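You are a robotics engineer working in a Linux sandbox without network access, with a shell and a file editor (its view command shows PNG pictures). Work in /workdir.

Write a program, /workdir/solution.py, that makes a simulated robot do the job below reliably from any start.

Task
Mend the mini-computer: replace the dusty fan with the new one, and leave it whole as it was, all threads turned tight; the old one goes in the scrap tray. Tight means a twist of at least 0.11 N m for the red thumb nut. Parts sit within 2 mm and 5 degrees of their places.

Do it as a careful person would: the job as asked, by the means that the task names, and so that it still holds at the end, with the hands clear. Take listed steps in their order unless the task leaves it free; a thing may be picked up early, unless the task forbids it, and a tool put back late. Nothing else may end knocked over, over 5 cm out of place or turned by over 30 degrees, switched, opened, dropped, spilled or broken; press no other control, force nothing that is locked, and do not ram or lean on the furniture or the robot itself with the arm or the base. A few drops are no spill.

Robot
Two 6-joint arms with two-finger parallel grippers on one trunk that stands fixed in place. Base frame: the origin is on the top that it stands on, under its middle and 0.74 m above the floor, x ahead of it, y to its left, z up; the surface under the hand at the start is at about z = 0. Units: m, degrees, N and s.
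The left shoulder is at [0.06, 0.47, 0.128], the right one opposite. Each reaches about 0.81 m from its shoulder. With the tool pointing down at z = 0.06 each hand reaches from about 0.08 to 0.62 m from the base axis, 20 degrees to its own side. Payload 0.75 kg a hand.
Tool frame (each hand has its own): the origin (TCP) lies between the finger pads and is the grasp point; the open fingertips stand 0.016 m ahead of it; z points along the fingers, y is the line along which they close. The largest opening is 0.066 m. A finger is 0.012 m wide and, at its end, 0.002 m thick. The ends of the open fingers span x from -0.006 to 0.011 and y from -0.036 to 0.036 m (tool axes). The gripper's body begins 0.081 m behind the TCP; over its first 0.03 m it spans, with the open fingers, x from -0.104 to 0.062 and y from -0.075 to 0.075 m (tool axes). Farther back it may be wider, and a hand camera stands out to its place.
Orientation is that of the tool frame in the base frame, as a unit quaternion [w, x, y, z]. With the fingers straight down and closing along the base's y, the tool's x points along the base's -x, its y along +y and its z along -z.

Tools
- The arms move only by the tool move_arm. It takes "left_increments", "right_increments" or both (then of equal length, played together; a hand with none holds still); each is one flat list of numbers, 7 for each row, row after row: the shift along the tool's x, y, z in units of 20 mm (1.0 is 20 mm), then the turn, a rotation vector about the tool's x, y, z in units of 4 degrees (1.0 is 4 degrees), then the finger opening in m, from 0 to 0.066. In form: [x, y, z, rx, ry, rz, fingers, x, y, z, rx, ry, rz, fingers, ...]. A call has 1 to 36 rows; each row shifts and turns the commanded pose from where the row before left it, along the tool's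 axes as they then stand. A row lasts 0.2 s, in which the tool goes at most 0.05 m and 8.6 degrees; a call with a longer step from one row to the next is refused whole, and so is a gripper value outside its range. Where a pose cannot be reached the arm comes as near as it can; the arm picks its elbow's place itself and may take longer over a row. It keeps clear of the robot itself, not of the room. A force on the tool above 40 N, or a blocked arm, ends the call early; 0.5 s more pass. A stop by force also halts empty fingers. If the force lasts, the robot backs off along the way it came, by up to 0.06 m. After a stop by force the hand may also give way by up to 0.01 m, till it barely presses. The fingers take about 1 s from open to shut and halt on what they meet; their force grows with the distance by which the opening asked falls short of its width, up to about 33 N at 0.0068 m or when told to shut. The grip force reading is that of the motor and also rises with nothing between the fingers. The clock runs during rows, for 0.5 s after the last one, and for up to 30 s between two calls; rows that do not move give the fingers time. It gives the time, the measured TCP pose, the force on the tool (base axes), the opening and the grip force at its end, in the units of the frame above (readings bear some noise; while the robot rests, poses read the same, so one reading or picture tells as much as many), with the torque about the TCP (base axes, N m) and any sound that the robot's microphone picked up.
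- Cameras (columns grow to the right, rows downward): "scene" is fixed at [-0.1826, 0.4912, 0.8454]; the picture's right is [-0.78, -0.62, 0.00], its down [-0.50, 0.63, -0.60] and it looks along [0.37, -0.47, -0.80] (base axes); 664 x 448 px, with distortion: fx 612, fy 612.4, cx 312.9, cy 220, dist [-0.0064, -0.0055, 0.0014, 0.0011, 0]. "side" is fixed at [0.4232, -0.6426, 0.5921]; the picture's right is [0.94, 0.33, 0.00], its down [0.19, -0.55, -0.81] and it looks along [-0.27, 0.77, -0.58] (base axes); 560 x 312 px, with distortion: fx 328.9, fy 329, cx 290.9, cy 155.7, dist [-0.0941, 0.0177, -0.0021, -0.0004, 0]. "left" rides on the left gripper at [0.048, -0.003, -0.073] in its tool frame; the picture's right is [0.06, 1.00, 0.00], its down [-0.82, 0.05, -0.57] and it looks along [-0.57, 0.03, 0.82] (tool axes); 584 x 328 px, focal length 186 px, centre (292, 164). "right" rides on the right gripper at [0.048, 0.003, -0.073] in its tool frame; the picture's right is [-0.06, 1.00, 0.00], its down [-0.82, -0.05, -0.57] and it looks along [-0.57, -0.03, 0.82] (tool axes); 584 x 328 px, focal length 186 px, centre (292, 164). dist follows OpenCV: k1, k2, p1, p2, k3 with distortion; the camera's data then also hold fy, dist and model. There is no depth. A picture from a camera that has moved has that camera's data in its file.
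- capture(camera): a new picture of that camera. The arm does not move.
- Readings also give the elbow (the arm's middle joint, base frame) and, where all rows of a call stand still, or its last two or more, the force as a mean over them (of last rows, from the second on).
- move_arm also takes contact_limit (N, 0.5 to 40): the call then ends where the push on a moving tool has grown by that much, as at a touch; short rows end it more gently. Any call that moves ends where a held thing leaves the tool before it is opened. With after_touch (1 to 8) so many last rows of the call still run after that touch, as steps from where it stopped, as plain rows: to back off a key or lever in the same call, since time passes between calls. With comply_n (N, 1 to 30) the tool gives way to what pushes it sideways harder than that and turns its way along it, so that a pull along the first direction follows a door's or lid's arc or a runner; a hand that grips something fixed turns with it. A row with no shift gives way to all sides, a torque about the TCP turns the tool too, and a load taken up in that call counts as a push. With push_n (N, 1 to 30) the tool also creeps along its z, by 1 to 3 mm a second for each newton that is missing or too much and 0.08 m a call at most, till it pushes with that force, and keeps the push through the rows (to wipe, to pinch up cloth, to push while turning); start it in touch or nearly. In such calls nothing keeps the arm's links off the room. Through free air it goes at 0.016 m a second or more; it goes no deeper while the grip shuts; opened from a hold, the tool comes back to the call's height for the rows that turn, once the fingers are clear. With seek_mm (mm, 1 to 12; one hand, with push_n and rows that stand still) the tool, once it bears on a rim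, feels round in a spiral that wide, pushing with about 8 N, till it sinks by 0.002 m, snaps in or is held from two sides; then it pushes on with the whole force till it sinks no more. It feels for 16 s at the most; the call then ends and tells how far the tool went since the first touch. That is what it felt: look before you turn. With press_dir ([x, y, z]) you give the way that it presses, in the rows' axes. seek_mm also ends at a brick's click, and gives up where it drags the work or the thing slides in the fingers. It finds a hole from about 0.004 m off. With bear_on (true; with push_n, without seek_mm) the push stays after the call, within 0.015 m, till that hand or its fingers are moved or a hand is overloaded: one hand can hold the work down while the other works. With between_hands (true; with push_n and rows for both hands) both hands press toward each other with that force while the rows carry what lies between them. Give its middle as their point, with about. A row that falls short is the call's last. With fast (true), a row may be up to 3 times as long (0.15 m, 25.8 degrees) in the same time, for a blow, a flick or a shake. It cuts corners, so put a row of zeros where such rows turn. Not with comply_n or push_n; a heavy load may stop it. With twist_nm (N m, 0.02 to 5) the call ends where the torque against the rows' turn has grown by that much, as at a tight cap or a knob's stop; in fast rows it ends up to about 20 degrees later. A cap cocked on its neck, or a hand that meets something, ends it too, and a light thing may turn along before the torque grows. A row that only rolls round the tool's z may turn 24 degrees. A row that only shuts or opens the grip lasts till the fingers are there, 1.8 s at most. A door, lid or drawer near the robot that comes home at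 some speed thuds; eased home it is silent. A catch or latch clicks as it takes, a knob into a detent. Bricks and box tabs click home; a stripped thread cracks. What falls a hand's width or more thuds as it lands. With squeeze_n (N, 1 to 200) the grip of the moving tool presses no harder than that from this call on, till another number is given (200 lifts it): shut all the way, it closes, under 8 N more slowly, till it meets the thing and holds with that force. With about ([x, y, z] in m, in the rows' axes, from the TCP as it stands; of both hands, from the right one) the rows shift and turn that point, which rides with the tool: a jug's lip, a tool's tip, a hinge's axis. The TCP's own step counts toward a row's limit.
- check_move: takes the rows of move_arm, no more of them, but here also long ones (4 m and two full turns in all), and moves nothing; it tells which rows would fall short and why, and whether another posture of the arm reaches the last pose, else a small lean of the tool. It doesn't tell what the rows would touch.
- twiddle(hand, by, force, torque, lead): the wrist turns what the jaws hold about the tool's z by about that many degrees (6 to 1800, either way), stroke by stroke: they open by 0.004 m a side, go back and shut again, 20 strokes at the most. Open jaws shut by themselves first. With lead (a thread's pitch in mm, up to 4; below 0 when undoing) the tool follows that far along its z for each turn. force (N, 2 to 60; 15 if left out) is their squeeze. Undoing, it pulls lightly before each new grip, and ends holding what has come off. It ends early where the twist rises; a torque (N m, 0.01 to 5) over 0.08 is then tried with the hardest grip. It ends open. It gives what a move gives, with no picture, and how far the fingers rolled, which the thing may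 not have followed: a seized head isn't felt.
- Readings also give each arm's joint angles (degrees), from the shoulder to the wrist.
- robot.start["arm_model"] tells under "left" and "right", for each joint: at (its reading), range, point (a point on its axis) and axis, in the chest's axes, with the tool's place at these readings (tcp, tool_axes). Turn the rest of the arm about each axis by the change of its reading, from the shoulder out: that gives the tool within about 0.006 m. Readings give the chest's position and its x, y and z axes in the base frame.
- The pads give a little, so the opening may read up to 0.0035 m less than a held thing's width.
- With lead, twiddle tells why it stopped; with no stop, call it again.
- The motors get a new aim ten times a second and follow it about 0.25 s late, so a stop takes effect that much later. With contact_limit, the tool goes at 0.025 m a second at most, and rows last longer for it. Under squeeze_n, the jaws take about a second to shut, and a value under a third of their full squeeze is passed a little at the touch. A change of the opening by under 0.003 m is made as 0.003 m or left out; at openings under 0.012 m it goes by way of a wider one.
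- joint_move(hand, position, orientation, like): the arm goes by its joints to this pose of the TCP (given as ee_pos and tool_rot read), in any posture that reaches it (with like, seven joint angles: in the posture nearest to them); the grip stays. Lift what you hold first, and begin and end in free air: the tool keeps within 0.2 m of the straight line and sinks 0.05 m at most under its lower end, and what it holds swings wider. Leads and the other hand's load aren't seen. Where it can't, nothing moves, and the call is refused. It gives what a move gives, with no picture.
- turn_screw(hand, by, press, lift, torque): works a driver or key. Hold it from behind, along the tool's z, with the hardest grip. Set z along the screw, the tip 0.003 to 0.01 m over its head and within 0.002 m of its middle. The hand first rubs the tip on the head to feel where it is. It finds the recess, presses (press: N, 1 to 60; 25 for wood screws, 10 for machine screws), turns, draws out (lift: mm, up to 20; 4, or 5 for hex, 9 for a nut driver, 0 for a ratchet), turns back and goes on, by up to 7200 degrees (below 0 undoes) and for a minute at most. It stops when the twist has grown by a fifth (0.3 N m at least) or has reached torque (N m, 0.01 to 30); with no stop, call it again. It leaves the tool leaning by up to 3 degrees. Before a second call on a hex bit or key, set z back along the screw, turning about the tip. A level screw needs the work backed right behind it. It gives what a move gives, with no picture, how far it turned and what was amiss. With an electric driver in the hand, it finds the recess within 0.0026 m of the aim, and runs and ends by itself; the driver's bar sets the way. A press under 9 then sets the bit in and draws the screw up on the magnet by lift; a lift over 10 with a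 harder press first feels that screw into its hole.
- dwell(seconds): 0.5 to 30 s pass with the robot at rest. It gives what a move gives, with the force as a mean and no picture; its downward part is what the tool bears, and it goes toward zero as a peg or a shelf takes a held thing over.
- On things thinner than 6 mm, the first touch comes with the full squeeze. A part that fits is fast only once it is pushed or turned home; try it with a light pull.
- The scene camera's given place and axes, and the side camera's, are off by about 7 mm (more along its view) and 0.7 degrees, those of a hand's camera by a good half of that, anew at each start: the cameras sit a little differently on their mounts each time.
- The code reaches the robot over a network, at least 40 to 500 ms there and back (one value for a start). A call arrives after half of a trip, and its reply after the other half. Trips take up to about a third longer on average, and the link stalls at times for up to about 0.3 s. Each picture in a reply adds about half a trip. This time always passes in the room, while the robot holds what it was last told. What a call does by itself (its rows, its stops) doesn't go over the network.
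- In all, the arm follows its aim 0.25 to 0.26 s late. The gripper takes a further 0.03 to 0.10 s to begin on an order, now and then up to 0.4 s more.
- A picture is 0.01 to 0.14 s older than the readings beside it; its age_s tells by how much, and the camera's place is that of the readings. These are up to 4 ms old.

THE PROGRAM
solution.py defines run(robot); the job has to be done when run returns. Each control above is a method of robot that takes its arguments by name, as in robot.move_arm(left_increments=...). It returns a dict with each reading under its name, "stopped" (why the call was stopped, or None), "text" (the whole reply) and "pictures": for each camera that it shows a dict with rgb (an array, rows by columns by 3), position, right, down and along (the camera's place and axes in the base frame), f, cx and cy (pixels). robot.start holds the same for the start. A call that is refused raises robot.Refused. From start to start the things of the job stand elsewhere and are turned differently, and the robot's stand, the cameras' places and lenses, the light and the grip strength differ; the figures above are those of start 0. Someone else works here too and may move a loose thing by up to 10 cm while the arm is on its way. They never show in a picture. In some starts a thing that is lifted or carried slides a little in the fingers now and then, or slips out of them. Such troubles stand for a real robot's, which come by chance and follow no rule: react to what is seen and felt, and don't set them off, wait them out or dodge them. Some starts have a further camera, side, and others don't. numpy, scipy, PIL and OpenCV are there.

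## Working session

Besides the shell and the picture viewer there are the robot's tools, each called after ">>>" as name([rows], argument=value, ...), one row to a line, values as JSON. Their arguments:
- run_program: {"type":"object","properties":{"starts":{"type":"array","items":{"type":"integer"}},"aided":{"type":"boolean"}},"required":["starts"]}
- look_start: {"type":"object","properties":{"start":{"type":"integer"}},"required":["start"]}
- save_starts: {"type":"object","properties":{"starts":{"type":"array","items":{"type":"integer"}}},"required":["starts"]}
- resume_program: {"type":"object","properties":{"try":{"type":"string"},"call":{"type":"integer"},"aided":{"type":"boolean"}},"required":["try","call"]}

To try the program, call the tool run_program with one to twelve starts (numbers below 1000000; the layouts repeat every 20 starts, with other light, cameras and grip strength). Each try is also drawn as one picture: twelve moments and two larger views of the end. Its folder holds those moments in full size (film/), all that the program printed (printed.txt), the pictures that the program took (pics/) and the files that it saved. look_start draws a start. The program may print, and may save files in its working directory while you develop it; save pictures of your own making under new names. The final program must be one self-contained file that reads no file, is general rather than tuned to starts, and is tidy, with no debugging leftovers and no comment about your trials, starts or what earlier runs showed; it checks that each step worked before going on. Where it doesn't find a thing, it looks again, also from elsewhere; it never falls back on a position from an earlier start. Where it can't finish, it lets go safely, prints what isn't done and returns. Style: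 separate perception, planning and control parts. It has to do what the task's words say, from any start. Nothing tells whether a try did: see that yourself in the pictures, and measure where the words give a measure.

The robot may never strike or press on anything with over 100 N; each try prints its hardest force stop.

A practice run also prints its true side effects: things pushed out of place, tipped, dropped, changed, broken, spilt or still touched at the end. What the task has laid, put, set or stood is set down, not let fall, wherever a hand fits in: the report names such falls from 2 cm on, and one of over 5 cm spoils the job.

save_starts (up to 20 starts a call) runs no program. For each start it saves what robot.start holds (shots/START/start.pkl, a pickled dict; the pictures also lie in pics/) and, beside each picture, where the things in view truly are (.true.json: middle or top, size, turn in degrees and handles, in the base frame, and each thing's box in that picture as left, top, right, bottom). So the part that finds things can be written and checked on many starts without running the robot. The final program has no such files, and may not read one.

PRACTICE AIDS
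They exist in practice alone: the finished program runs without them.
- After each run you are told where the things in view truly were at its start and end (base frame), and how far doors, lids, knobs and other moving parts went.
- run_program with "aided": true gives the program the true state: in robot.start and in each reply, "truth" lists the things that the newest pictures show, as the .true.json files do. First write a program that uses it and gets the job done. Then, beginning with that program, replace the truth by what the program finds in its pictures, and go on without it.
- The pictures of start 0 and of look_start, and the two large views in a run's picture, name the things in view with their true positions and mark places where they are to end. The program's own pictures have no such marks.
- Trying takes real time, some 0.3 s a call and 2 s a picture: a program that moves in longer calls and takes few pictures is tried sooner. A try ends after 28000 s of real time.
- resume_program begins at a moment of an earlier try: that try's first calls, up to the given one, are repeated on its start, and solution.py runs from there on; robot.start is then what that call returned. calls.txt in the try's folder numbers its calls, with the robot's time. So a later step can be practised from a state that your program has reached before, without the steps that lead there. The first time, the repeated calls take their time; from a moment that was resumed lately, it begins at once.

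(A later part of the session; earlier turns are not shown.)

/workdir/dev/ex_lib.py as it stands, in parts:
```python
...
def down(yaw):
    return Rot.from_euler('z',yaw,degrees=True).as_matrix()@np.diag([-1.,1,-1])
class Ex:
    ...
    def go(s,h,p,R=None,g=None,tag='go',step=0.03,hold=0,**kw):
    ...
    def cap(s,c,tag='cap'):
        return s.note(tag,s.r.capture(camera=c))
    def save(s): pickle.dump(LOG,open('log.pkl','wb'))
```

View /workdir/pics/z.png

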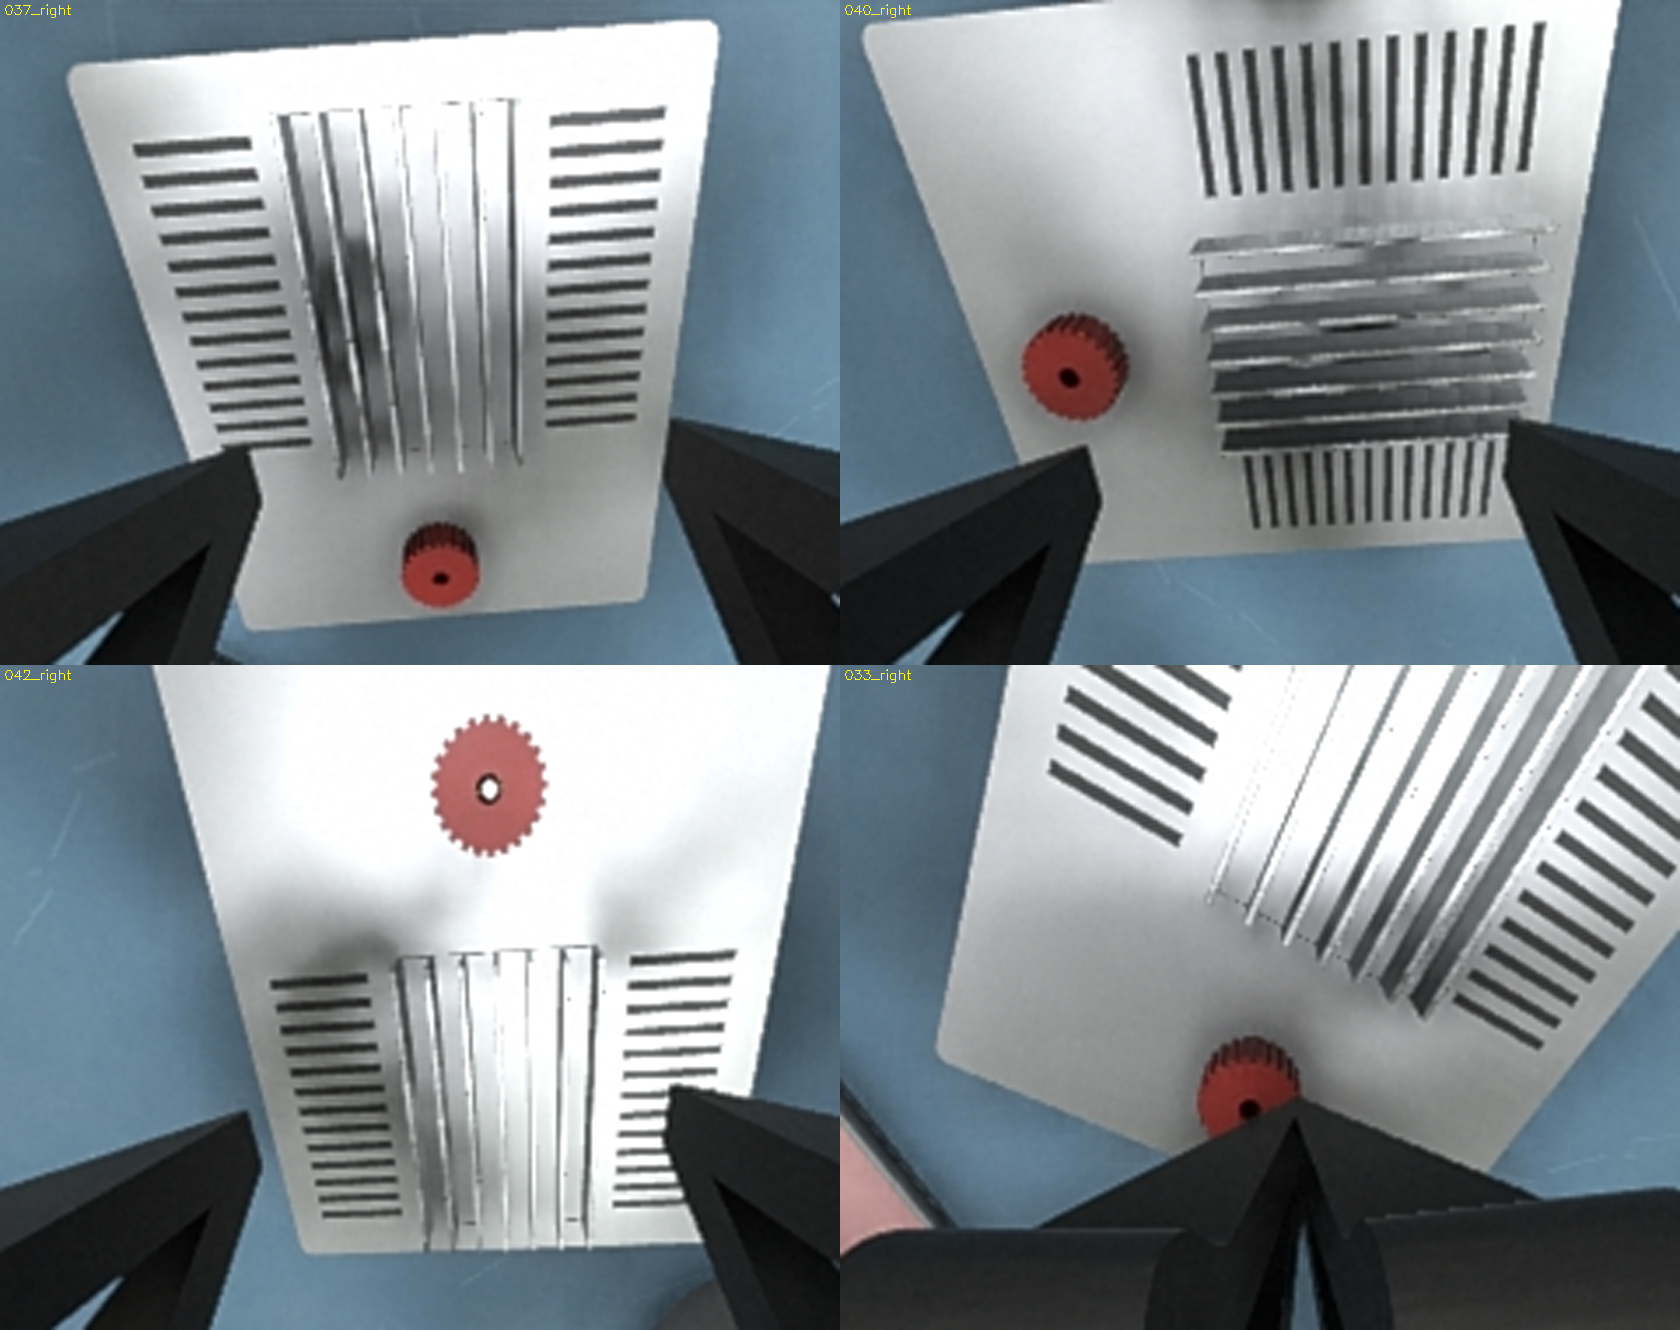

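```bash
cd /workdir/dev; cat > t1.py <<'EOF'
import cv2,numpy as np,json
from scipy.spatial.transform import Rotation as Rot
im=cv2.imread('../runs/002_start0/pics/037_right.png'); j=json.load(open('../runs/002_start0/pics/037_right.json'))
K=np.array([[j['f'],0,j['cx']-.5],[0,j['f'],j['cy']-.5],[0,0,1]])
z=np.array([(64,66),(720,19),(646,600),(246,631)],float)
px=(z+.5)/3.5-.5+[160,0]
P=np.array([[-.065,-.058,0],[-.065,.058,0],[.065,.058,0],[.065,-.058,0]])
ok,rv,tv=cv2.solvePnP(P,px,K,None,flags=cv2.SOLVEPNP_IPPE)
rv,tv=cv2.solvePnPRefineLM(P,px,K,None,rv,tv)
print(cv2.projectPoints(P,rv,tv,K,None)[0].reshape(-1,2)-px)
R=cv2.Rodrigues(rv)[0]; C=-R.T@tv.ravel()
W=Rot.from_euler('z',-31,degrees=True).as_matrix()
print(W@C+[.189,.007,.05], j['position']); Rw=W@R.T
Rr=np.array([j['right'],j['down'],j['along']]).T
print(np.degrees(Rot.from_matrix(Rw@Rr.T).as_rotvec()))
H=cv2.getPerspectiveTransform(((P[:,:2]*[1,-1]+.07)*6000).astype('f'),px.astype('f'))
o=cv2.warpPerspective(im,H,(840,840),flags=cv2.WARP_INVERSE_MAP|cv2.INTER_CUBIC)
g=o.mean(2)
for y in (-.04,.04):
    pr=g[int((-y+.07)*6000)-20:int((-y+.07)*6000)+20].mean(0)
    from scipy.signal import find_peaks
    pk,pp=find_peaks(-pr,prominence=40,width=3); print(((pp['left_ips']+pp['right_ips'])/2/6-70).round(2),(pp['widths']/6).round(2))
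for x in (-.05,-.035,-.02):
    pr=g[:,int((x+.07)*6000)-2:int((x+.07)*6000)+3].mean(1)
    pk,pp=find_peaks(-pr,prominence=60,width=60); print(70-pp['left_ips']/6,70-pp['right_ips']/6)
for k in range(0,841,60):
    cv2.line(o,(k,0),(k,8),(0,255,255)); cv2.line(o,(0,k),(8,k),(0,255,255))
cv2.imwrite('../pics/z.png',o)
EOF
python3 t1.py
```

```text
[[ 0.01504695 -0.09485626]
 [-0.02604557 -0.08266244]
 [-0.35859454  0.16413   ]
 [ 0.37496302  0.12879605]]
[0.14496933 0.03814721 0.19840171] [0.1512, 0.0318, 0.1956]
[ 2.17628841 -1.10774895 -0.05664847]
[-51.92 -46.86 -41.8  -36.78 -31.71 -26.73 -21.72 -16.7  -11.64  -6.67
  -1.66   3.37   8.33] [2.04 2.03 1.89 1.88 1.92 1.99 1.97 2.07 1.95 2.   1.99 2.03 1.88]
[-51.88 -46.81 -41.76 -36.7  -31.67 -26.67 -21.61 -16.62 -11.63  -6.6
  -1.59   3.39   8.36] [1.8  1.74 1.86 1.86 1.94 1.86 1.95 1.92 1.92 1.89 2.2  1.96 1.93]
[] []
[] []
[] []
```

View /workdir/pics/z.png

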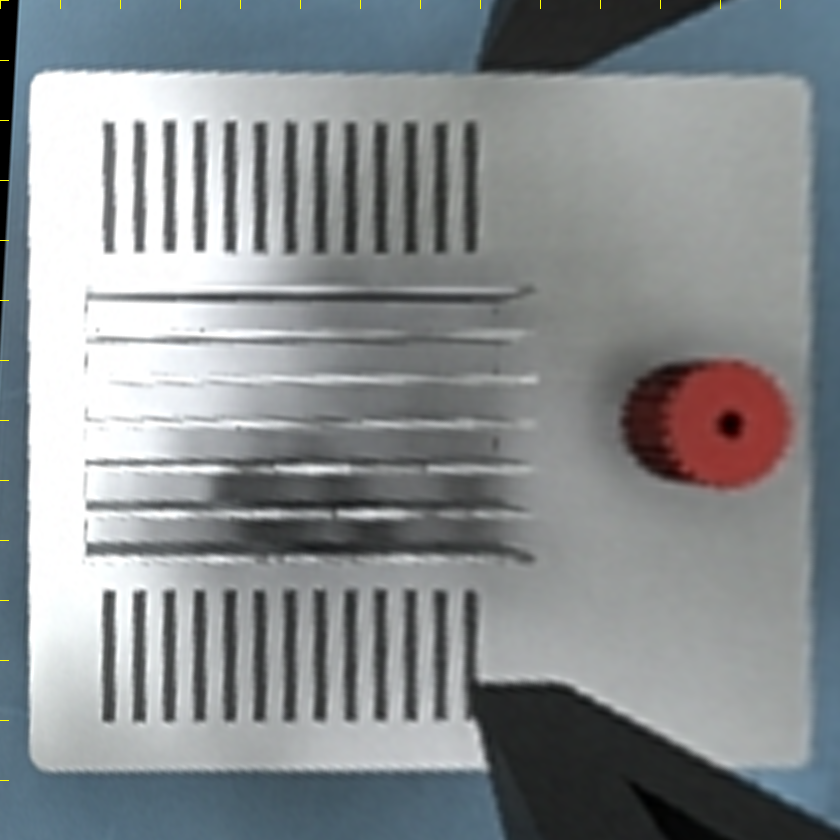

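```bash
cd /workdir/dev; cat > t2.py <<'EOF'
import cv2,numpy as np,json
im=cv2.imread('../runs/002_start0/pics/004_right.png')
o=(255*(im/255.)**0.5).astype('uint8')[100:328,0:300]
o=cv2.resize(o,None,fx=4,fy=4,interpolation=cv2.INTER_CUBIC)
for x in range(0,300,20): cv2.putText(o,str(x),(x*4,12),0,.4,(0,255,255)); cv2.line(o,(x*4+2,0),(x*4+2,20),(0,255,255))
for y in range(100,328,20): cv2.putText(o,str(y),(0,(y-100)*4),0,.4,(0,255,255)); cv2.line(o,(0,(y-100)*4+2),(20,(y-100)*4+2),(0,255,255))
cv2.imwrite('../pics/z.png',o)
EOF
python3 t2.py
```

```text
(no output)
```

View /workdir/pics/z.png

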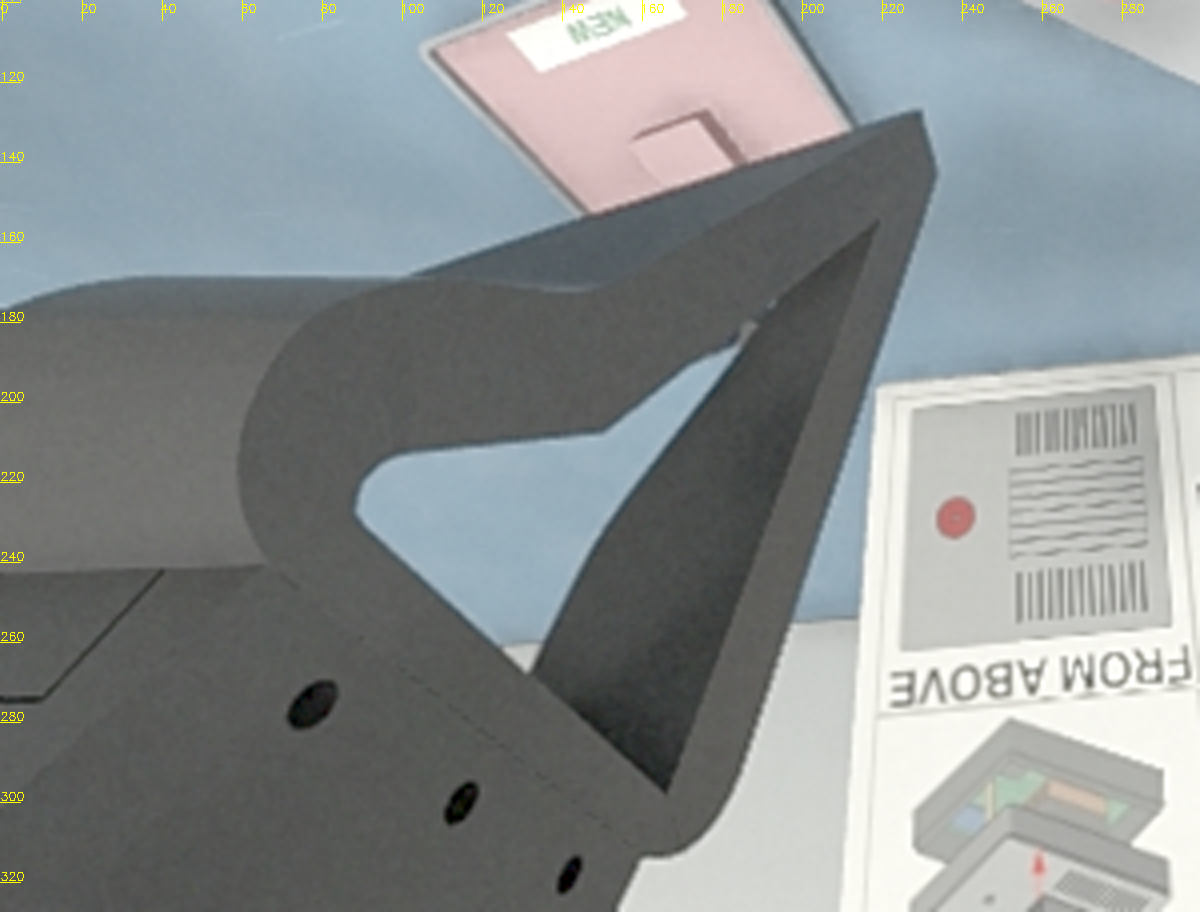

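```bash
cd /workdir/dev; cat > vis.py <<'EOF'
import math
import cv2
import numpy as np
from scipy.spatial.transform import Rotation

def pose(R=None, p=(0, 0, 0)):
    T = np.eye(4)
    if R is not None:
        T[:3, :3] = R
    T[:3, 3] = p
    return T
def rot(v): return cv2.Rodrigues(np.asarray(v, float))[0]
def rotvec(R): return Rotation.from_matrix(R[:3, :3]).as_rotvec()
def rot_z(deg): return rot([0, 0, math.radians(deg)])
def level(x, y, z, yaw): return pose(rot_z(yaw), (x, y, z))
def inv(T): return pose(T[:3, :3].T, -T[:3, :3].T @ T[:3, 3])
def apply(T, P): return np.asarray(P, float) @ T[:3, :3].T + T[:3, 3]
def unit(v): return v / np.maximum(np.linalg.norm(v, axis=-1, keepdims=True), 1e-12)
def yaw_of(T): return math.degrees(math.atan2(T[1, 0], T[0, 0]))
def q2R(q): return Rotation.from_quat([q[1], q[2], q[3], q[0]]).as_matrix()

class View:
    def __init__(s, pic):
        s.rgb = np.asarray(pic['rgb'])
        s.f = np.array([pic['f'], pic.get('fy', pic['f'])], float)
        s.c = np.array([pic['cx'], pic['cy']], float) - 0.5
        s.dist = np.array(pic.get('dist', np.zeros(5)), float)
        U, _, Vt = np.linalg.svd(np.array([pic['right'], pic['down'], pic['along']], float).T)
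        s.T = pose(U @ Vt, pic['position'])
        s.img = s.rgb.astype(np.float32)
    def project_cam(s, X):
        z = np.maximum(X[..., 2], 1e-3)
        x, y = X[..., 0] / z, X[..., 1] / z
        if s.dist.any():
            k1, k2, p1, p2, k3 = s.dist
            r2 = np.minimum(x * x + y * y, 2.0)
            k = 1 + r2 * (k1 + r2 * (k2 + r2 * k3))
            x, y = x * k + 2 * p1 * x * y + p2 * (r2 + 2 * x * x), y * k + p1 * (r2 + 2 * y * y) + 2 * p2 * x * y
        return np.stack([x, y], -1) * s.f + s.c
    def project(s, P): return s.project_cam(apply(inv(s.T), P))
    def sample(s, uv):
        return cv2.remap(s.img, uv[..., 0].astype(np.float32), uv[..., 1].astype(np.float32), cv2.INTER_LINEAR, borderMode=cv2.BORDER_REPLICATE)
    def inside(s, uv, m=2):
        h, w = s.rgb.shape[:2]
        return (uv[..., 0] > m) & (uv[..., 1] > m) & (uv[..., 0] < w - 1 - m) & (uv[..., 1] < h - 1 - m)

LUMA = np.array([0.3, 0.55, 0.15])
def find_edges(view, uv, n, colour, reach):
    s = np.arange(-reach - 1, reach + 1.01, 0.5)
    t = np.stack([-n[:, 1], n[:, 0]], 1)
    line = uv[:, None] + s[None, :, None] * n[:, None]
    prof = sum(view.sample(line + k * t[:, None]) for k in (-0.7, 0, 0.7)) / 3
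    prof = np.einsum('nmc,nc->nm', prof, colour)
    g = prof[:, 2:] - prof[:, :-2]
    g = (g[:, :-2] + 2 * g[:, 1:-1] + g[:, 2:]) / 4
    s = s[2:-2]
    peak = (g[:, 1:-1] >= g[:, :-2]) & (g[:, 1:-1] > g[:, 2:])
    score = np.where(peak, g[:, 1:-1], 0) * np.exp(-0.5 * (s[1:-1] / reach) ** 2)
    k = score.argmax(1) + 1
    i = np.arange(len(uv))
    a, b, c = g[i, k - 1], g[i, k], g[i, k + 1]
    off = s[k] + 0.25 * np.clip((a - c) / np.minimum(a - 2 * b + c, -1e-6), -1, 1)
    return off, np.where(score.max(1) > 0, b, 0)
EOF
cat > t3.py <<'EOF'
from vis import *
import pickle,json,glob
from scipy.optimize import least_squares
np.set_printoptions(precision=2,suppress=True,linewidth=200)
# views: (mount id, view, gap)
D=[]
for i in range(20):
    s=pickle.load(open(f'../shots/{i}/start.pkl','rb'))
    for h in('left','right'):
        v=View(s['pictures'][h]); Tt=pose(q2R(s[h+'_tool_rot']),s[h+'_ee_pos'])
        D.append([(i,h),v,s[h+'_finger_gap'],inv(Tt)@v.T])
M={h:np.mean([d[3] for d in D if d[0][1]==h],0) for h in('left','right')}
np.set_printoptions(precision=5)
for h in M: print(h); print(M[h]); print(np.std([d[3][:3,3] for d in D if d[0][1]==h],0))
v=D[1][1]; Mr=M['right']
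def bp(u,y):
    d=Mr[:3,:3]@np.r_[(np.array(u)-v.c)/v.f,1]; return (Mr[:3,3]+d*(y-Mr[1,3])/d[1])*1000
for u in [(229.5,127),(233.5,143),(184,292),(151,207),(100,213),(88,228),(130,268),(172,191),(149,172),(100,169),(70,185),(59,215)]: print(u,bp(u,-.033))
ims=[(255*(d[1].rgb/255.)**.6).astype('uint8')[100:170,200:385,::-1] for d in D]
cv2.imwrite('../pics/z.png',np.vstack([np.hstack(ims[r:r+8]) for r in range(0,40,8)]))
EOF
python3 t3.py
```

```text
left
[[ 0.06031 -0.81695 -0.57354  0.04783]
 [ 0.99818  0.04912  0.035   -0.00284]
 [-0.00042 -0.5746   0.81843 -0.0739 ]
 [ 0.       0.       0.       1.     ]]
[0.00062 0.00035 0.00039]
right
[[-0.05968 -0.81686 -0.57373  0.04764]
 [ 0.99822 -0.04888 -0.03423  0.00272]
 [-0.00009 -0.57475  0.81833 -0.0731 ]
 [ 0.       0.       0.       1.     ]]
[0.00039 0.00032 0.00019]
(229.5, 127) [  8.25073 -33.       20.05378]
(233.5, 143) [ -1.26238 -33.       19.58866]
(184, 292) [-13.51084 -33.      -49.71331]
(151, 207) [ 15.47063 -33.      -42.50569]
(100, 213) [ 23.37759 -33.      -50.95421]
(88, 228) [ 22.8903  -33.      -53.72563]
(130, 268) [  9.88402 -33.      -53.99864]
(172, 191) [ 13.28561 -33.      -34.68241]
(149, 172) [ 22.4134  -33.      -37.74273]
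(100, 169) [ 29.60447 -33.      -46.14648]
(70, 185) [ 30.26708 -33.      -51.20712]
(59, 215) [ 27.62935 -33.      -54.89349]
```

View /workdir/pics/z.png

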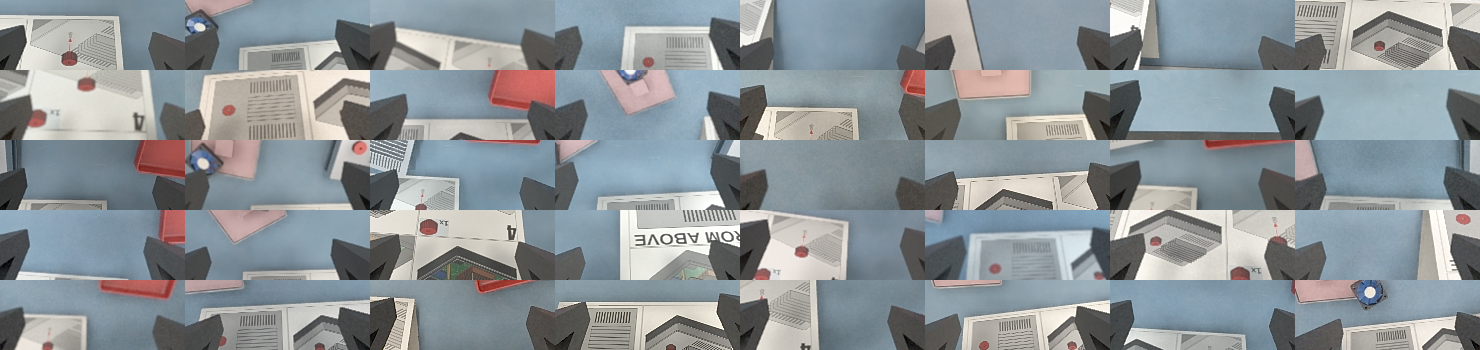

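```bash
cd /workdir/dev; cat > e2.py <<'EOF'
def run(robot):
    e=Ex(robot)
    try:
        c=np.array(e.truth['mini-computer']['centre'])
        for h,sg in(('left',1),('right',-1)): e.go(h,[0.27,0.36*sg,0.24],down(0))
        for h,sg in(('left',1),('right',-1)):
            b=-sg*70
            e.go(h,[c[0],c[1],0.20],down(b)); e.cap(h)
            for yw,g in ((0,.066),(45,.045),(90,.025),(135,.066),(180,.066),(90,.066),(0,.066),(-45,.045),(-90,.025)):
                e.go(h,[c[0],c[1],0.14],down(b+yw*sg),g=g,hold=3); e.cap(h)
            e.go(h,[c[0],c[1],0.14],down(b),g=.066,hold=3); e.cap(h)
            e.go(h,[c[0],c[1],0.11],down(b),hold=3); e.cap(h)
            for ax in ([0.17,0,0],[-.17,0,0],[0,.17,0],[0,-.17,0]):
                e.go(h,[c[0],c[1],0.14],Rot.from_rotvec(ax).as_matrix()@down(b),hold=3); e.cap(h)
            for d in ([0.05,0],[0,0.07],[-.02,0],[0,-.07]):
                e.go(h,[c[0]+d[0],c[1]+d[1],0.2],down(b),hold=3); e.cap(h)
            e.go(h,[0.27,0.36*sg,0.24],down(0))
    finally: e.save()
EOF
cat ex_lib.py e2.py > ../solution.py
```

```text
(no output)
```

>>> run_program(starts=[0,1,3,8,7], aided=true)

```text
start 0: the program ran to its end; ended at 103 s after 84 calls; force stops 0; side effects: none; picture: runs/003_start0/film.png
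truly, at the start (base frame, m): mini-computer middle [0.189, 0.007, 0.029], turned -31.0 degrees; new fan middle [0.368, -0.213, 0.014], turned -68.0 degrees; finned lid middle [0.189, 0.007, 0.046], turned -31.0 degrees; red thumb nut middle [0.223, -0.014, 0.058], turned -31.0 degrees; scrap top [0.265, 0.32, 0.004], turned -103.0 degrees; scrap tray middle [0.265, 0.32, 0.014], turned -103.0 degrees; mini-computer leaflet middle [0.52, 0.062, 0.133], turned -89.0 degrees; new parts tray middle [0.292, -0.18, 0.008], turned -76.0 degrees
truly, at the end (base frame, m): mini-computer middle [0.189, 0.007, 0.029], turned -31.0 degrees; new fan middle [0.368, -0.213, 0.014], turned -68.0 degrees; finned lid middle [0.189, 0.007, 0.046], turned -31.0 degrees; red thumb nut middle [0.223, -0.014, 0.058], turned -31.0 degrees; scrap top [0.265, 0.32, 0.004], turned -103.0 degrees; scrap tray middle [0.265, 0.32, 0.014], turned -103.0 degrees; new parts tray middle [0.292, -0.18, 0.008], turned -76.0 degrees; mini-computer leaflet middle [0.52, 0.062, 0.133], turned -89.0 degrees
ne []
go right t 61.0 cmd [0.189 0.007 0.14 ] err mm [1.8 0.  4.5] rot [ 0.24 -0.53  0.07] F [0.2, -1.7, 2.1] gap 0.045 0.1 None []
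go right t 63.4 cmd [0.189 0.007 0.14 ] err mm [1.6 0.8 2.7] rot [ 0.48 -0.55  0.19] F [2.9, 6.8, 4.8] gap 0.025 0.1 None []
go right t 66.3 cmd [0.189 0.007 0.14 ] err mm [ 1.2 -0.6  2.3] rot [ 0.11 -0.47  0.  ] F [-2.2, -10.6, -3.2] gap 0.0654 0.1 None []
go right t 68.1 cmd [0.189 0.007 0.14 ] err mm [ 2.1 -0.6  1.8] rot [ 0.13 -0.19  9.77] F [-2.4, -10.5, -3.8] gap 0.0654 0.1 None []
go right t 71.8 cmd [0.189 0.007 0.14 ] err mm [ 2.5 -0.4  1.6] rot [ 0.19 -0.27  9.09] F [-0.6, -3.4, 0.7] gap 0.0654 0.0 None []
go right t 75.4 cmd [0.189 0.007 0.14 ] err mm [ 2.6 -0.5  1.1] rot [ 0.13 -0.19  8.8 ] F [1.3, 3.7, 3.6] gap 0.0654 0.1 None []
go right t 77.9 cmd [0.189 0.007 0.14 ] err mm [ 2.7 -0.5  1. ] rot [ 0.13 -0.22  8.95] F [-0.8, -4.5, -0.2] gap 0.0445 0.0 None []
go right t 80.3 cmd [0.189 0.007 0.14 ] err mm [ 2.9 -0.5  1.1] rot [ 0.19 -0.27  8.75] F [-3.1, -11.0, -3.6] gap 0.0245 0.2 None []
go right t 84.8 cmd [0.189 0.007 0.14 ] err mm [ 3.  -0.3  0.7] rot [ 0.13 -0.19  9.45] F [-1.6, -7.2, -1.4] gap 0.0659 0.2 None []
go right t 86.5 cmd [0.189 0.007 0.11 ] err mm [3.1 0.4 6.8] rot [ 0.52 -0.34  9.29] F [0.3, 3.2, 6.3] gap 0.0659 0.1 None []
go right t 88.1 cmd [0.189 0.007 0.14 ] err mm [  2.    0.6 -10.6] rot [-1.37  0.32  8.97] F [4.2, 16.6, 2.2] gap 0.0659 0.0 None []
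go right t 90.0 cmd [0.189 0.007 0.14 ] err mm [ 3.9 -1.7  2.4] rot [0.37 0.11 9.  ] F [-4.0, -19.3, -5.6] gap 0.0659 0.1 None []
go right t 91.6 cmd [0.189 0.007 0.14 ] err mm [  2.6   1.  -12.8] rot [-1.53  0.33  8.79] F [6.7, 19.3, 2.8] gap 0.0659 0.0 None []
go right t 93.5 cmd [0.189 0.007 0.14 ] err mm [  4.    0.3 -11.5] rot [-1.36  0.5   9.47] F [3.9, 17.4, 2.7] gap 0.0659 0.0 None []
go right t 95.4 cmd [0.239 0.007 0.2  ] err mm [1.2 6.5 1.8] rot [ 0.23 -0.12  9.29] F [-7.3, -20.7, -9.6] gap 0.0659 0.0 None []
go right t 96.4 cmd [0.189 0.077 0.2  ] err mm [ 15.9 -26.2   2.8] rot [ 0.13 -0.19  9.13] F [-2.6, -9.3, -2.2] gap 0.0659 0.0 None []
go right t 98.4 cmd [0.169 0.007 0.2  ] err mm [ 26.1 -25.1 -10.7] rot [-1.32  0.48  8.97] F [6.3, 18.6, 5.5] gap 0.0659 0.0 None []
go right t 100.2 cmd [ 0.189 -0.063  0.2  ] err mm [ 36.4 -21.5  -8.7] rot [-0.97  0.58  9.13] F [4.9, 13.9, 3.5] gap 0.0659 0.1 None []
go right t 103.1 cmd [ 0.27 -0.36  0.24] err mm [82.3 -7.4 -9.1] rot [0.57 1.49 9.64] F [-0.6, -0.6, -7.0] gap 0.0659 0.0 None []

start 1: the program ran to its end; ended at 106 s after 84 calls; force stops 0; side effects: none; picture: runs/003_start1/film.png
truly, at the start (base frame, m): mini-computer middle [0.196, -0.032, 0.029], turned -100.0 degrees; new fan middle [0.25, -0.27, 0.012], turned 97.0 degrees; finned lid middle [0.196, -0.032, 0.046], turned -100.0 degrees; red thumb nut middle [0.189, -0.072, 0.058], turned -100.0 degrees; scrap top [0.32, 0.33, 0.004], turned -77.0 degrees; new parts tray middle [0.255, -0.195, 0.008], turned -90.0 degrees; mini-computer leaflet middle [0.511, 0.006, 0.133], turned -91.0 degrees; scrap tray middle [0.32, 0.33, 0.014], turned -77.0 degrees
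truly, at the end (base frame, m): mini-computer middle [0.196, -0.032, 0.029], turned -100.0 degrees; new fan middle [0.25, -0.27, 0.012], turned 97.0 degrees; finned lid middle [0.196, -0.032, 0.046], turned -100.0 degrees; red thumb nut middle [0.189, -0.072, 0.058], turned -100.0 degrees; scrap top [0.32, 0.33, 0.004], turned -77.0 degrees; scrap tray middle [0.32, 0.33, 0.014], turned -77.0 degrees; new parts tray middle [0.255, -0.195, 0.008], turned -90.0 degrees; mini-computer leaflet middle [0.511, 0.006, 0.133], turned -91.0 degrees
 -0.032  0.14 ] err mm [0.3 0.5 4.1] rot [ 0.19 -0.31  0.18] F [-1.8, -1.0, 2.4] gap 0.0451 0.0 None []
go right t 65.8 cmd [ 0.196 -0.032  0.14 ] err mm [-0.1  0.   2.3] rot [ 0.07 -0.25  0.08] F [-0.7, -1.9, 0.6] gap 0.0248 0.0 None []
go right t 68.5 cmd [ 0.196 -0.032  0.14 ] err mm [-0.1 -0.1  1.9] rot [ 0.13 -0.22  0.42] F [1.7, 4.1, 2.8] gap 0.0661 0.2 None []
go right t 70.4 cmd [ 0.196 -0.032  0.14 ] err mm [ 0.1 -0.1  1.5] rot [ 0.04 -0.25  7.82] F [-0.8, 0.8, 2.0] gap 0.0661 0.1 None []
go right t 74.2 cmd [ 0.196 -0.032  0.14 ] err mm [ 1.3 -1.2  1.6] rot [0.   0.   7.26] F [-1.6, -6.0, -1.8] gap 0.0661 0.0 None []
go right t 77.9 cmd [ 0.196 -0.032  0.14 ] err mm [ 1.6 -1.2  1.4] rot [-0.03 -0.16  7.09] F [0.0, 0.3, 0.0] gap 0.0661 0.2 None []
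go right t 80.4 cmd [ 0.196 -0.032  0.14 ] err mm [ 1.7 -1.1  1.2] rot [-0.06 -0.1   7.1 ] F [0.1, 1.0, 2.2] gap 0.0451 0.0 None []
go right t 82.9 cmd [ 0.196 -0.032  0.14 ] err mm [ 1.5 -1.   1. ] rot [-0.13 -0.09  7.26] F [0.7, 2.0, 1.7] gap 0.0248 0.0 None []
go right t 86.7 cmd [ 0.196 -0.032  0.14 ] err mm [ 1.6 -1.   0.8] rot [-0.03 -0.16  7.18] F [-0.4, -2.2, 0.4] gap 0.0655 0.1 None []
go right t 88.4 cmd [ 0.196 -0.032  0.11 ] err mm [ 1.6 -1.2  5.7] rot [ 0.52 -0.34  7.34] F [0.5, 2.0, 4.3] gap 0.0655 0.0 None []
go right t 90.1 cmd [ 0.196 -0.032  0.14 ] err mm [ 1.8  0.  -9.8] rot [-1.3  -0.05  7.38] F [3.6, 12.9, 1.1] gap 0.0655 0.2 None []
go right t 92.0 cmd [ 0.196 -0.032  0.14 ] err mm [ 1.5 -2.3  2.9] rot [ 0.03 -0.14  7.3 ] F [-3.6, -14.3, -3.7] gap 0.0655 0.0 None []
go right t 93.7 cmd [ 0.196 -0.032  0.14 ] err mm [ 1.8  1.1 -9.9] rot [-1.25  0.33  7.14] F [5.8, 14.9, 1.6] gap 0.0655 0.2 None []
go right t 95.6 cmd [ 0.196 -0.032  0.14 ] err mm [ 2.1  0.  -8.6] rot [-1.28  0.44  7.43] F [4.6, 14.2, 1.5] gap 0.0655 0.1 None []
go right t 97.5 cmd [ 0.246 -0.032  0.2  ] err mm [-0.1  3.6  3.1] rot [ 0.23 -0.12  7.09] F [-7.3, -13.9, -5.8] gap 0.0655 0.0 None []
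go right t 99.4 cmd [0.196 0.038 0.2  ] err mm [-5.5 -2.3  2.5] rot [ 0.23 -0.12  7.09] F [-6.2, -19.7, -8.0] gap 0.0655 0.1 None []
go right t 101.3 cmd [ 0.176 -0.032  0.2  ] err mm [  0.5   0.  -10.9] rot [-1.41  0.41  7.09] F [3.0, 15.4, 4.4] gap 0.0655 0.0 None []
go right t 103.2 cmd [ 0.196 -0.102  0.2  ] err mm [11.3  3.4 -6.8] rot [-0.93  0.33  6.93] F [3.1, 12.5, 3.3] gap 0.0655 0.1 None []
go right t 105.9 cmd [ 0.27 -0.36  0.24] err mm [42.9 13.4 -4.9] rot [0.23 1.15 7.68] F [1.3, 0.8, -4.4] gap 0.0655 0.1 None []

start 3: the program ran to its end; ended at 110 s after 84 calls; force stops 0; side effects: none; picture: runs/003_start3/film.png
truly, at the start (base frame, m): mini-computer middle [0.133, 0.079, 0.029], turned -93.0 degrees; new fan middle [0.29, -0.259, 0.015], turned 89.0 degrees; finned lid middle [0.133, 0.079, 0.046], turned -93.0 degrees; red thumb nut middle [0.131, 0.039, 0.058], turned -93.0 degrees; scrap top [0.197, 0.283, 0.004], turned -90.0 degrees; mini-computer leaflet middle [0.425, 0.005, 0.133], turned -90.0 degrees; new parts tray middle [0.244, -0.23, 0.008], turned -96.0 degrees; scrap tray middle [0.197, 0.283, 0.014], turned -90.0 degrees
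truly, at the end (base frame, m): mini-computer middle [0.133, 0.079, 0.029], turned -93.0 degrees; new fan middle [0.29, -0.259, 0.015], turned 89.0 degrees; finned lid middle [0.133, 0.079, 0.046], turned -93.0 degrees; red thumb nut middle [0.131, 0.039, 0.058], turned -93.0 degrees; scrap top [0.197, 0.283, 0.004], turned -90.0 degrees; scrap tray middle [0.197, 0.283, 0.014], turned -90.0 degrees; new parts tray middle [0.244, -0.23, 0.008], turned -96.0 degrees; mini-computer leaflet middle [0.425, 0.005, 0.133], turned -90.0 degrees
mm [  3.7 -13.8 -14.1] rot [-1.37 -0.19 -1.68] F [4.5, 23.8, 4.3] gap 0.045 0.0 None []
go right t 69.0 cmd [0.133 0.079 0.14 ] err mm [  3.4 -13.9 -10. ] rot [-1.3  -0.12 -1.68] F [-1.0, 3.5, -3.1] gap 0.025 0.0 None []
go right t 71.6 cmd [0.133 0.079 0.14 ] err mm [  3.3 -14.   -9. ] rot [-1.3  -0.12 -1.59] F [0.1, 2.1, -1.9] gap 0.0655 0.1 None []
go right t 73.2 cmd [0.133 0.079 0.14 ] err mm [  3.3 -14.   -8.6] rot [-1.22  0.13 17.  ] F [0.3, 7.2, 0.6] gap 0.0655 0.2 None []
go right t 77.1 cmd [0.133 0.079 0.14 ] err mm [  4.2 -13.8  -8.5] rot [-1.15  0.09 16.22] F [-1.4, -7.0, -5.8] gap 0.0655 0.1 None []
go right t 80.8 cmd [0.133 0.079 0.14 ] err mm [  4.2 -14.3  -9.4] rot [-0.99  0.01 16.43] F [2.4, 16.1, 2.9] gap 0.0655 0.0 None []
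go right t 83.5 cmd [0.133 0.079 0.14 ] err mm [  4.2 -14.1  -9. ] rot [-1.02  0.11 16.33] F [-1.6, -7.7, -5.5] gap 0.0445 0.1 None []
go right t 86.0 cmd [0.133 0.079 0.14 ] err mm [  4.3 -13.8 -10. ] rot [-0.93  0.05 16.44] F [0.2, 1.8, -3.5] gap 0.0245 0.1 None []
go right t 89.8 cmd [0.133 0.079 0.14 ] err mm [  4.5 -13.9  -9.3] rot [-0.83 -0.02 16.44] F [1.2, 3.6, -1.7] gap 0.0661 0.0 None []
go right t 91.7 cmd [0.133 0.079 0.11 ] err mm [  4.5 -15.5 -12.7] rot [-1.31  0.07 16.35] F [0.7, 9.7, -1.4] gap 0.0661 0.0 None []
go right t 93.5 cmd [0.133 0.079 0.14 ] err mm [  4.4 -13.9 -12.4] rot [-1.63  0.16 16.46] F [2.8, 19.8, 2.8] gap 0.0661 0.1 None []
go right t 95.5 cmd [0.133 0.079 0.14 ] err mm [  5.2 -15.2   5.3] rot [ 1.21 -0.18 16.37] F [-0.3, -8.5, -1.1] gap 0.0661 0.0 None []
go right t 97.4 cmd [0.133 0.079 0.14 ] err mm [  4.6 -14.3 -13.7] rot [-0.86  0.14 16.17] F [3.6, 22.4, 3.0] gap 0.0661 0.2 None []
go right t 99.3 cmd [0.133 0.079 0.14 ] err mm [  5.4 -14.5 -13.4] rot [-0.72  0.3  16.28] F [1.8, 22.6, 2.9] gap 0.0661 0.0 None []
go right t 100.8 cmd [0.183 0.079 0.2  ] err mm [-10.8  -6.9 -10.3] rot [ 1.31 -2.87 16.51] F [-3.0, -10.3, -2.1] gap 0.0661 0.2 None []
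go right t 101.8 cmd [0.133 0.149 0.2  ] err mm [ 39.1 -75.9  -9.9] rot [ 1.54 -3.   16.51] F [-2.4, -8.4, -2.2] gap 0.0661 0.0 None []
go right t 103.9 cmd [0.113 0.079 0.2  ] err mm [ 56.1 -75.9 -27.1] rot [-0.08 -2.3  16.6 ] F [2.6, 17.7, 3.8] gap 0.0661 0.1 None []
go right t 105.8 cmd [0.133 0.009 0.2  ] err mm [ 75.4 -68.1 -24.8] rot [ 0.27 -2.19 16.6 ] F [3.4, 10.7, 0.7] gap 0.0661 0.1 None []
go right t 109.5 cmd [ 0.27 -0.36  0.24] err mm [169.6 -17.4 -17.7] rot [ 2.42 -2.3  16.79] F [-10.5, -1.8, -5.0] gap 0.0661 0.1 None []

start 8: the program ran to its end; ended at 118 s after 84 calls; force stops 0; side effects: none; picture: runs/003_start8/film.png
truly, at the start (base frame, m): mini-computer middle [0.338, -0.018, 0.029], turned -98.0 degrees; new fan middle [0.37, -0.308, 0.019], turned 130.0 degrees; finned lid middle [0.338, -0.018, 0.046], turned -98.0 degrees; red thumb nut middle [0.332, -0.058, 0.058], turned -98.0 degrees; scrap top [0.337, 0.298, 0.004], turned -96.0 degrees; scrap tray middle [0.337, 0.298, 0.014], turned -96.0 degrees; new parts tray middle [0.339, -0.27, 0.008], turned -102.0 degrees; mini-computer leaflet middle [0.559, -0.021, 0.133], turned -89.0 degrees
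truly, at the end (base frame, m): mini-computer middle [0.338, -0.018, 0.029], turned -98.0 degrees; new fan middle [0.37, -0.308, 0.019], turned 130.0 degrees; finned lid middle [0.338, -0.018, 0.046], turned -98.0 degrees; red thumb nut middle [0.332, -0.058, 0.058], turned -98.0 degrees; scrap top [0.337, 0.298, 0.004], turned -96.0 degrees; scrap tray middle [0.337, 0.298, 0.014], turned -96.0 degrees; new parts tray middle [0.339, -0.27, 0.008], turned -102.0 degrees; mended phone middle [0.268, -0.8, 0.008], turned -84.0 degrees
12.8] rot [-1.57  0.71 -0.18] F [2.8, 4.1, 0.3] gap 0.0448 0.0 None []
go right t 73.3 cmd [ 0.338 -0.018  0.14 ] err mm [  0.9   1.9 -12.2] rot [-1.41  0.6  -0.04] F [5.8, 9.7, 1.7] gap 0.0251 0.2 None []
go right t 76.1 cmd [ 0.338 -0.018  0.14 ] err mm [ 1.   2.2 -8.5] rot [-1.22  0.64  0.  ] F [1.4, 3.3, 0.8] gap 0.0657 0.0 None []
go right t 79.0 cmd [ 0.338 -0.018  0.14 ] err mm [  1.    2.  -10.9] rot [-1.29  0.64 -0.04] F [3.3, 4.1, 0.8] gap 0.0657 0.0 None []
go right t 83.0 cmd [ 0.338 -0.018  0.14 ] err mm [ 1.1  2.4 -9.4] rot [-1.18  0.56 -0.39] F [-5.4, -8.2, -5.8] gap 0.0657 0.0 None []
go right t 87.1 cmd [ 0.338 -0.018  0.14 ] err mm [ 0.9  2.6 -9.5] rot [-1.06  0.52 -0.62] F [5.5, 10.4, 3.5] gap 0.0657 0.1 None []
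go right t 90.0 cmd [ 0.338 -0.018  0.14 ] err mm [ 0.6  2.5 -8.6] rot [-1.12  0.58 -0.35] F [5.4, 11.3, 3.3] gap 0.0445 0.1 None []
go right t 92.9 cmd [ 0.338 -0.018  0.14 ] err mm [ 0.8  2.3 -9.3] rot [-1.05  0.65 -0.51] F [1.5, 1.6, -1.9] gap 0.0247 0.0 None []
go right t 97.0 cmd [ 0.338 -0.018  0.14 ] err mm [ 0.8  2.  -9.1] rot [-1.06  0.52 -0.2 ] F [3.6, 5.9, 2.4] gap 0.0661 0.1 None []
go right t 99.0 cmd [ 0.338 -0.018  0.11 ] err mm [ 1.   2.2 -6.8] rot [-0.9   0.49 -0.2 ] F [6.3, 11.5, 2.9] gap 0.0661 0.0 None []
go right t 101.1 cmd [ 0.338 -0.018  0.14 ] err mm [  0.2   2.8 -17.6] rot [-2.12  0.73 -0.1 ] F [11.1, 15.7, 2.2] gap 0.0661 0.0 None []
go right t 103.4 cmd [ 0.338 -0.018  0.14 ] err mm [1.4 1.4 1.1] rot [-0.13  0.06 -0.36] F [-2.4, -5.9, 0.0] gap 0.0661 0.0 None []
go right t 105.4 cmd [ 0.338 -0.018  0.14 ] err mm [  1.1   3.1 -17.3] rot [-1.94  0.98 -0.38] F [14.9, 22.7, 5.1] gap 0.0661 0.0 None []
go right t 107.7 cmd [ 0.338 -0.018  0.14 ] err mm [  1.8   2.5 -17.7] rot [-1.78  1.08  0.  ] F [9.8, 17.2, 2.0] gap 0.0661 0.1 None []
go right t 109.4 cmd [ 0.388 -0.018  0.2  ] err mm [-12.2   1.1 -15.2] rot [-0.22 -2.68 -0.2 ] F [-6.9, -10.9, -4.1] gap 0.0661 0.0 None []
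go right t 110.6 cmd [0.338 0.052 0.2  ] err mm [ 37.2 -66.9 -15.7] rot [-0.2  -2.51 -0.11] F [-3.3, -7.0, 0.2] gap 0.0661 0.2 None []
go right t 113.0 cmd [ 0.318 -0.018  0.2  ] err mm [ 33.9 -65.2 -30.2] rot [-1.68 -1.6  -0.2 ] F [11.5, 15.0, 3.1] gap 0.0661 0.1 None []
go right t 115.2 cmd [ 0.338 -0.088  0.2  ] err mm [ 30.2 -63.9 -26.7] rot [-1.27 -1.59 -0.2 ] F [9.3, 10.8, 3.5] gap 0.0661 0.1 None []
go right t 118.3 cmd [ 0.27 -0.36  0.24] err mm [ 30.7 -64.8 -21.9] rot [ 0.11 -2.06  0.46] F [8.3, 1.9, 2.3] gap 0.0661 0.1 None []

start 7: the program ran to its end; ended at 111 s after 84 calls; force stops 0; side effects: none; picture: runs/003_start7/film.png
truly, at the start (base frame, m): mini-computer middle [0.203, 0.014, 0.029], turned 62.0 degrees; new fan middle [0.093, 0.287, 0.013], turned 104.0 degrees; finned lid middle [0.203, 0.014, 0.046], turned 62.0 degrees; red thumb nut middle [0.222, 0.049, 0.058], turned 62.0 degrees; scrap top [0.04, -0.24, 0.004], turned 116.0 degrees; scrap tray middle [0.04, -0.24, 0.014], turned 116.0 degrees; new parts tray middle [0.017, 0.291, 0.008], turned 78.0 degrees
truly, at the end (base frame, m): mini-computer middle [0.203, 0.014, 0.029], turned 62.0 degrees; new fan middle [0.093, 0.287, 0.013], turned 104.0 degrees; finned lid middle [0.203, 0.014, 0.046], turned 62.0 degrees; red thumb nut middle [0.222, 0.049, 0.058], turned 62.0 degrees; scrap top [0.04, -0.24, 0.004], turned 116.0 degrees; new parts tray middle [0.017, 0.291, 0.008], turned 78.0 degrees; scrap tray middle [0.04, -0.24, 0.014], turned 116.0 degrees
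ap 0.066 0.0 None []
go right t 66.6 cmd [0.203 0.014 0.14 ] err mm [ 1.9  0.1 -2. ] rot [-0.29 -0.3  -0.04] F [1.1, 1.8, 0.0] gap 0.045 0.1 None []
go right t 69.2 cmd [0.203 0.014 0.14 ] err mm [ 1.6  0.1 -2. ] rot [-0.31 -0.41 -0.04] F [1.1, 2.5, 1.4] gap 0.025 0.0 None []
go right t 71.9 cmd [0.203 0.014 0.14 ] err mm [ 1.3 -0.1 -2.1] rot [-0.28 -0.23  0.16] F [0.0, 1.9, -0.1] gap 0.066 0.1 None []
go right t 73.9 cmd [0.203 0.014 0.14 ] err mm [ 1.8 -0.3 -2.1] rot [-0.32  0.06  8.55] F [-0.1, 2.9, 0.3] gap 0.066 0.0 None []
go right t 77.8 cmd [0.203 0.014 0.14 ] err mm [ 2.3 -0.4 -2.3] rot [-0.25 -0.07  7.83] F [0.8, 3.8, 1.1] gap 0.066 0.0 None []
go right t 81.6 cmd [0.203 0.014 0.14 ] err mm [ 2.3 -0.5 -2.5] rot [-0.25 -0.04  7.66] F [1.3, 3.9, 1.6] gap 0.066 0.0 None []
go right t 84.3 cmd [0.203 0.014 0.14 ] err mm [ 2.2 -0.6 -2.6] rot [-0.35  0.09  7.61] F [1.0, 4.4, 1.1] gap 0.045 0.0 None []
go right t 86.9 cmd [0.203 0.014 0.14 ] err mm [ 2.2 -0.6 -2.6] rot [-0.23  0.04  7.83] F [-2.0, -6.3, -2.1] gap 0.025 0.1 None []
go right t 90.8 cmd [0.203 0.014 0.14 ] err mm [ 2.5 -0.6 -2.5] rot [-0.25 -0.04  8.23] F [0.9, 2.8, 1.5] gap 0.066 0.1 None []
go right t 92.7 cmd [0.203 0.014 0.11 ] err mm [3.  0.8 6.8] rot [ 0.61 -0.27  8.23] F [1.9, 4.6, 4.8] gap 0.066 0.1 None []
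go right t 94.5 cmd [0.203 0.014 0.14 ] err mm [  1.9   0.1 -11.3] rot [-1.41  0.25  7.9 ] F [6.0, 17.9, 1.9] gap 0.066 0.1 None []
go right t 96.7 cmd [0.203 0.014 0.14 ] err mm [ 3.3 -1.3  2.8] rot [ 0.28 -0.04  8.11] F [-5.7, -22.5, -6.4] gap 0.066 0.0 None []
go right t 98.6 cmd [0.203 0.014 0.14 ] err mm [  2.8   0.6 -12.7] rot [-1.27  0.42  7.64] F [7.7, 22.1, 3.1] gap 0.066 0.0 None []
go right t 100.7 cmd [0.203 0.014 0.14 ] err mm [  3.3   0.  -11.8] rot [-1.47  0.21  8.15] F [4.5, 19.7, 3.6] gap 0.066 0.0 None []
go right t 102.8 cmd [0.253 0.014 0.2  ] err mm [1.5 5.5 2.7] rot [ 0.29 -0.22  7.82] F [-9.4, -23.8, -10.6] gap 0.066 0.1 None []
go right t 104.0 cmd [0.203 0.084 0.2  ] err mm [ 32.1 -42.6   2.5] rot [ 0.29 -0.22  7.98] F [-3.4, -11.5, -3.7] gap 0.066 0.0 None []
go right t 106.2 cmd [0.183 0.014 0.2  ] err mm [ 40.8 -42.7 -10.7] rot [-1.    0.42  7.82] F [6.4, 18.9, 4.8] gap 0.066 0.1 None []
go right t 108.3 cmd [ 0.203 -0.056  0.2  ] err mm [ 49.7 -39.5  -8.7] rot [-0.81  0.55  7.82] F [6.3, 14.6, 4.6] gap 0.066 0.0 None []
go right t 111.4 cmd [ 0.27 -0.36  0.24] err mm [ 89.3 -28.9 -10.8] rot [0.8  1.38 8.6 ] F [-2.1, -0.3, -8.3] gap 0.066 0.2 None []
```

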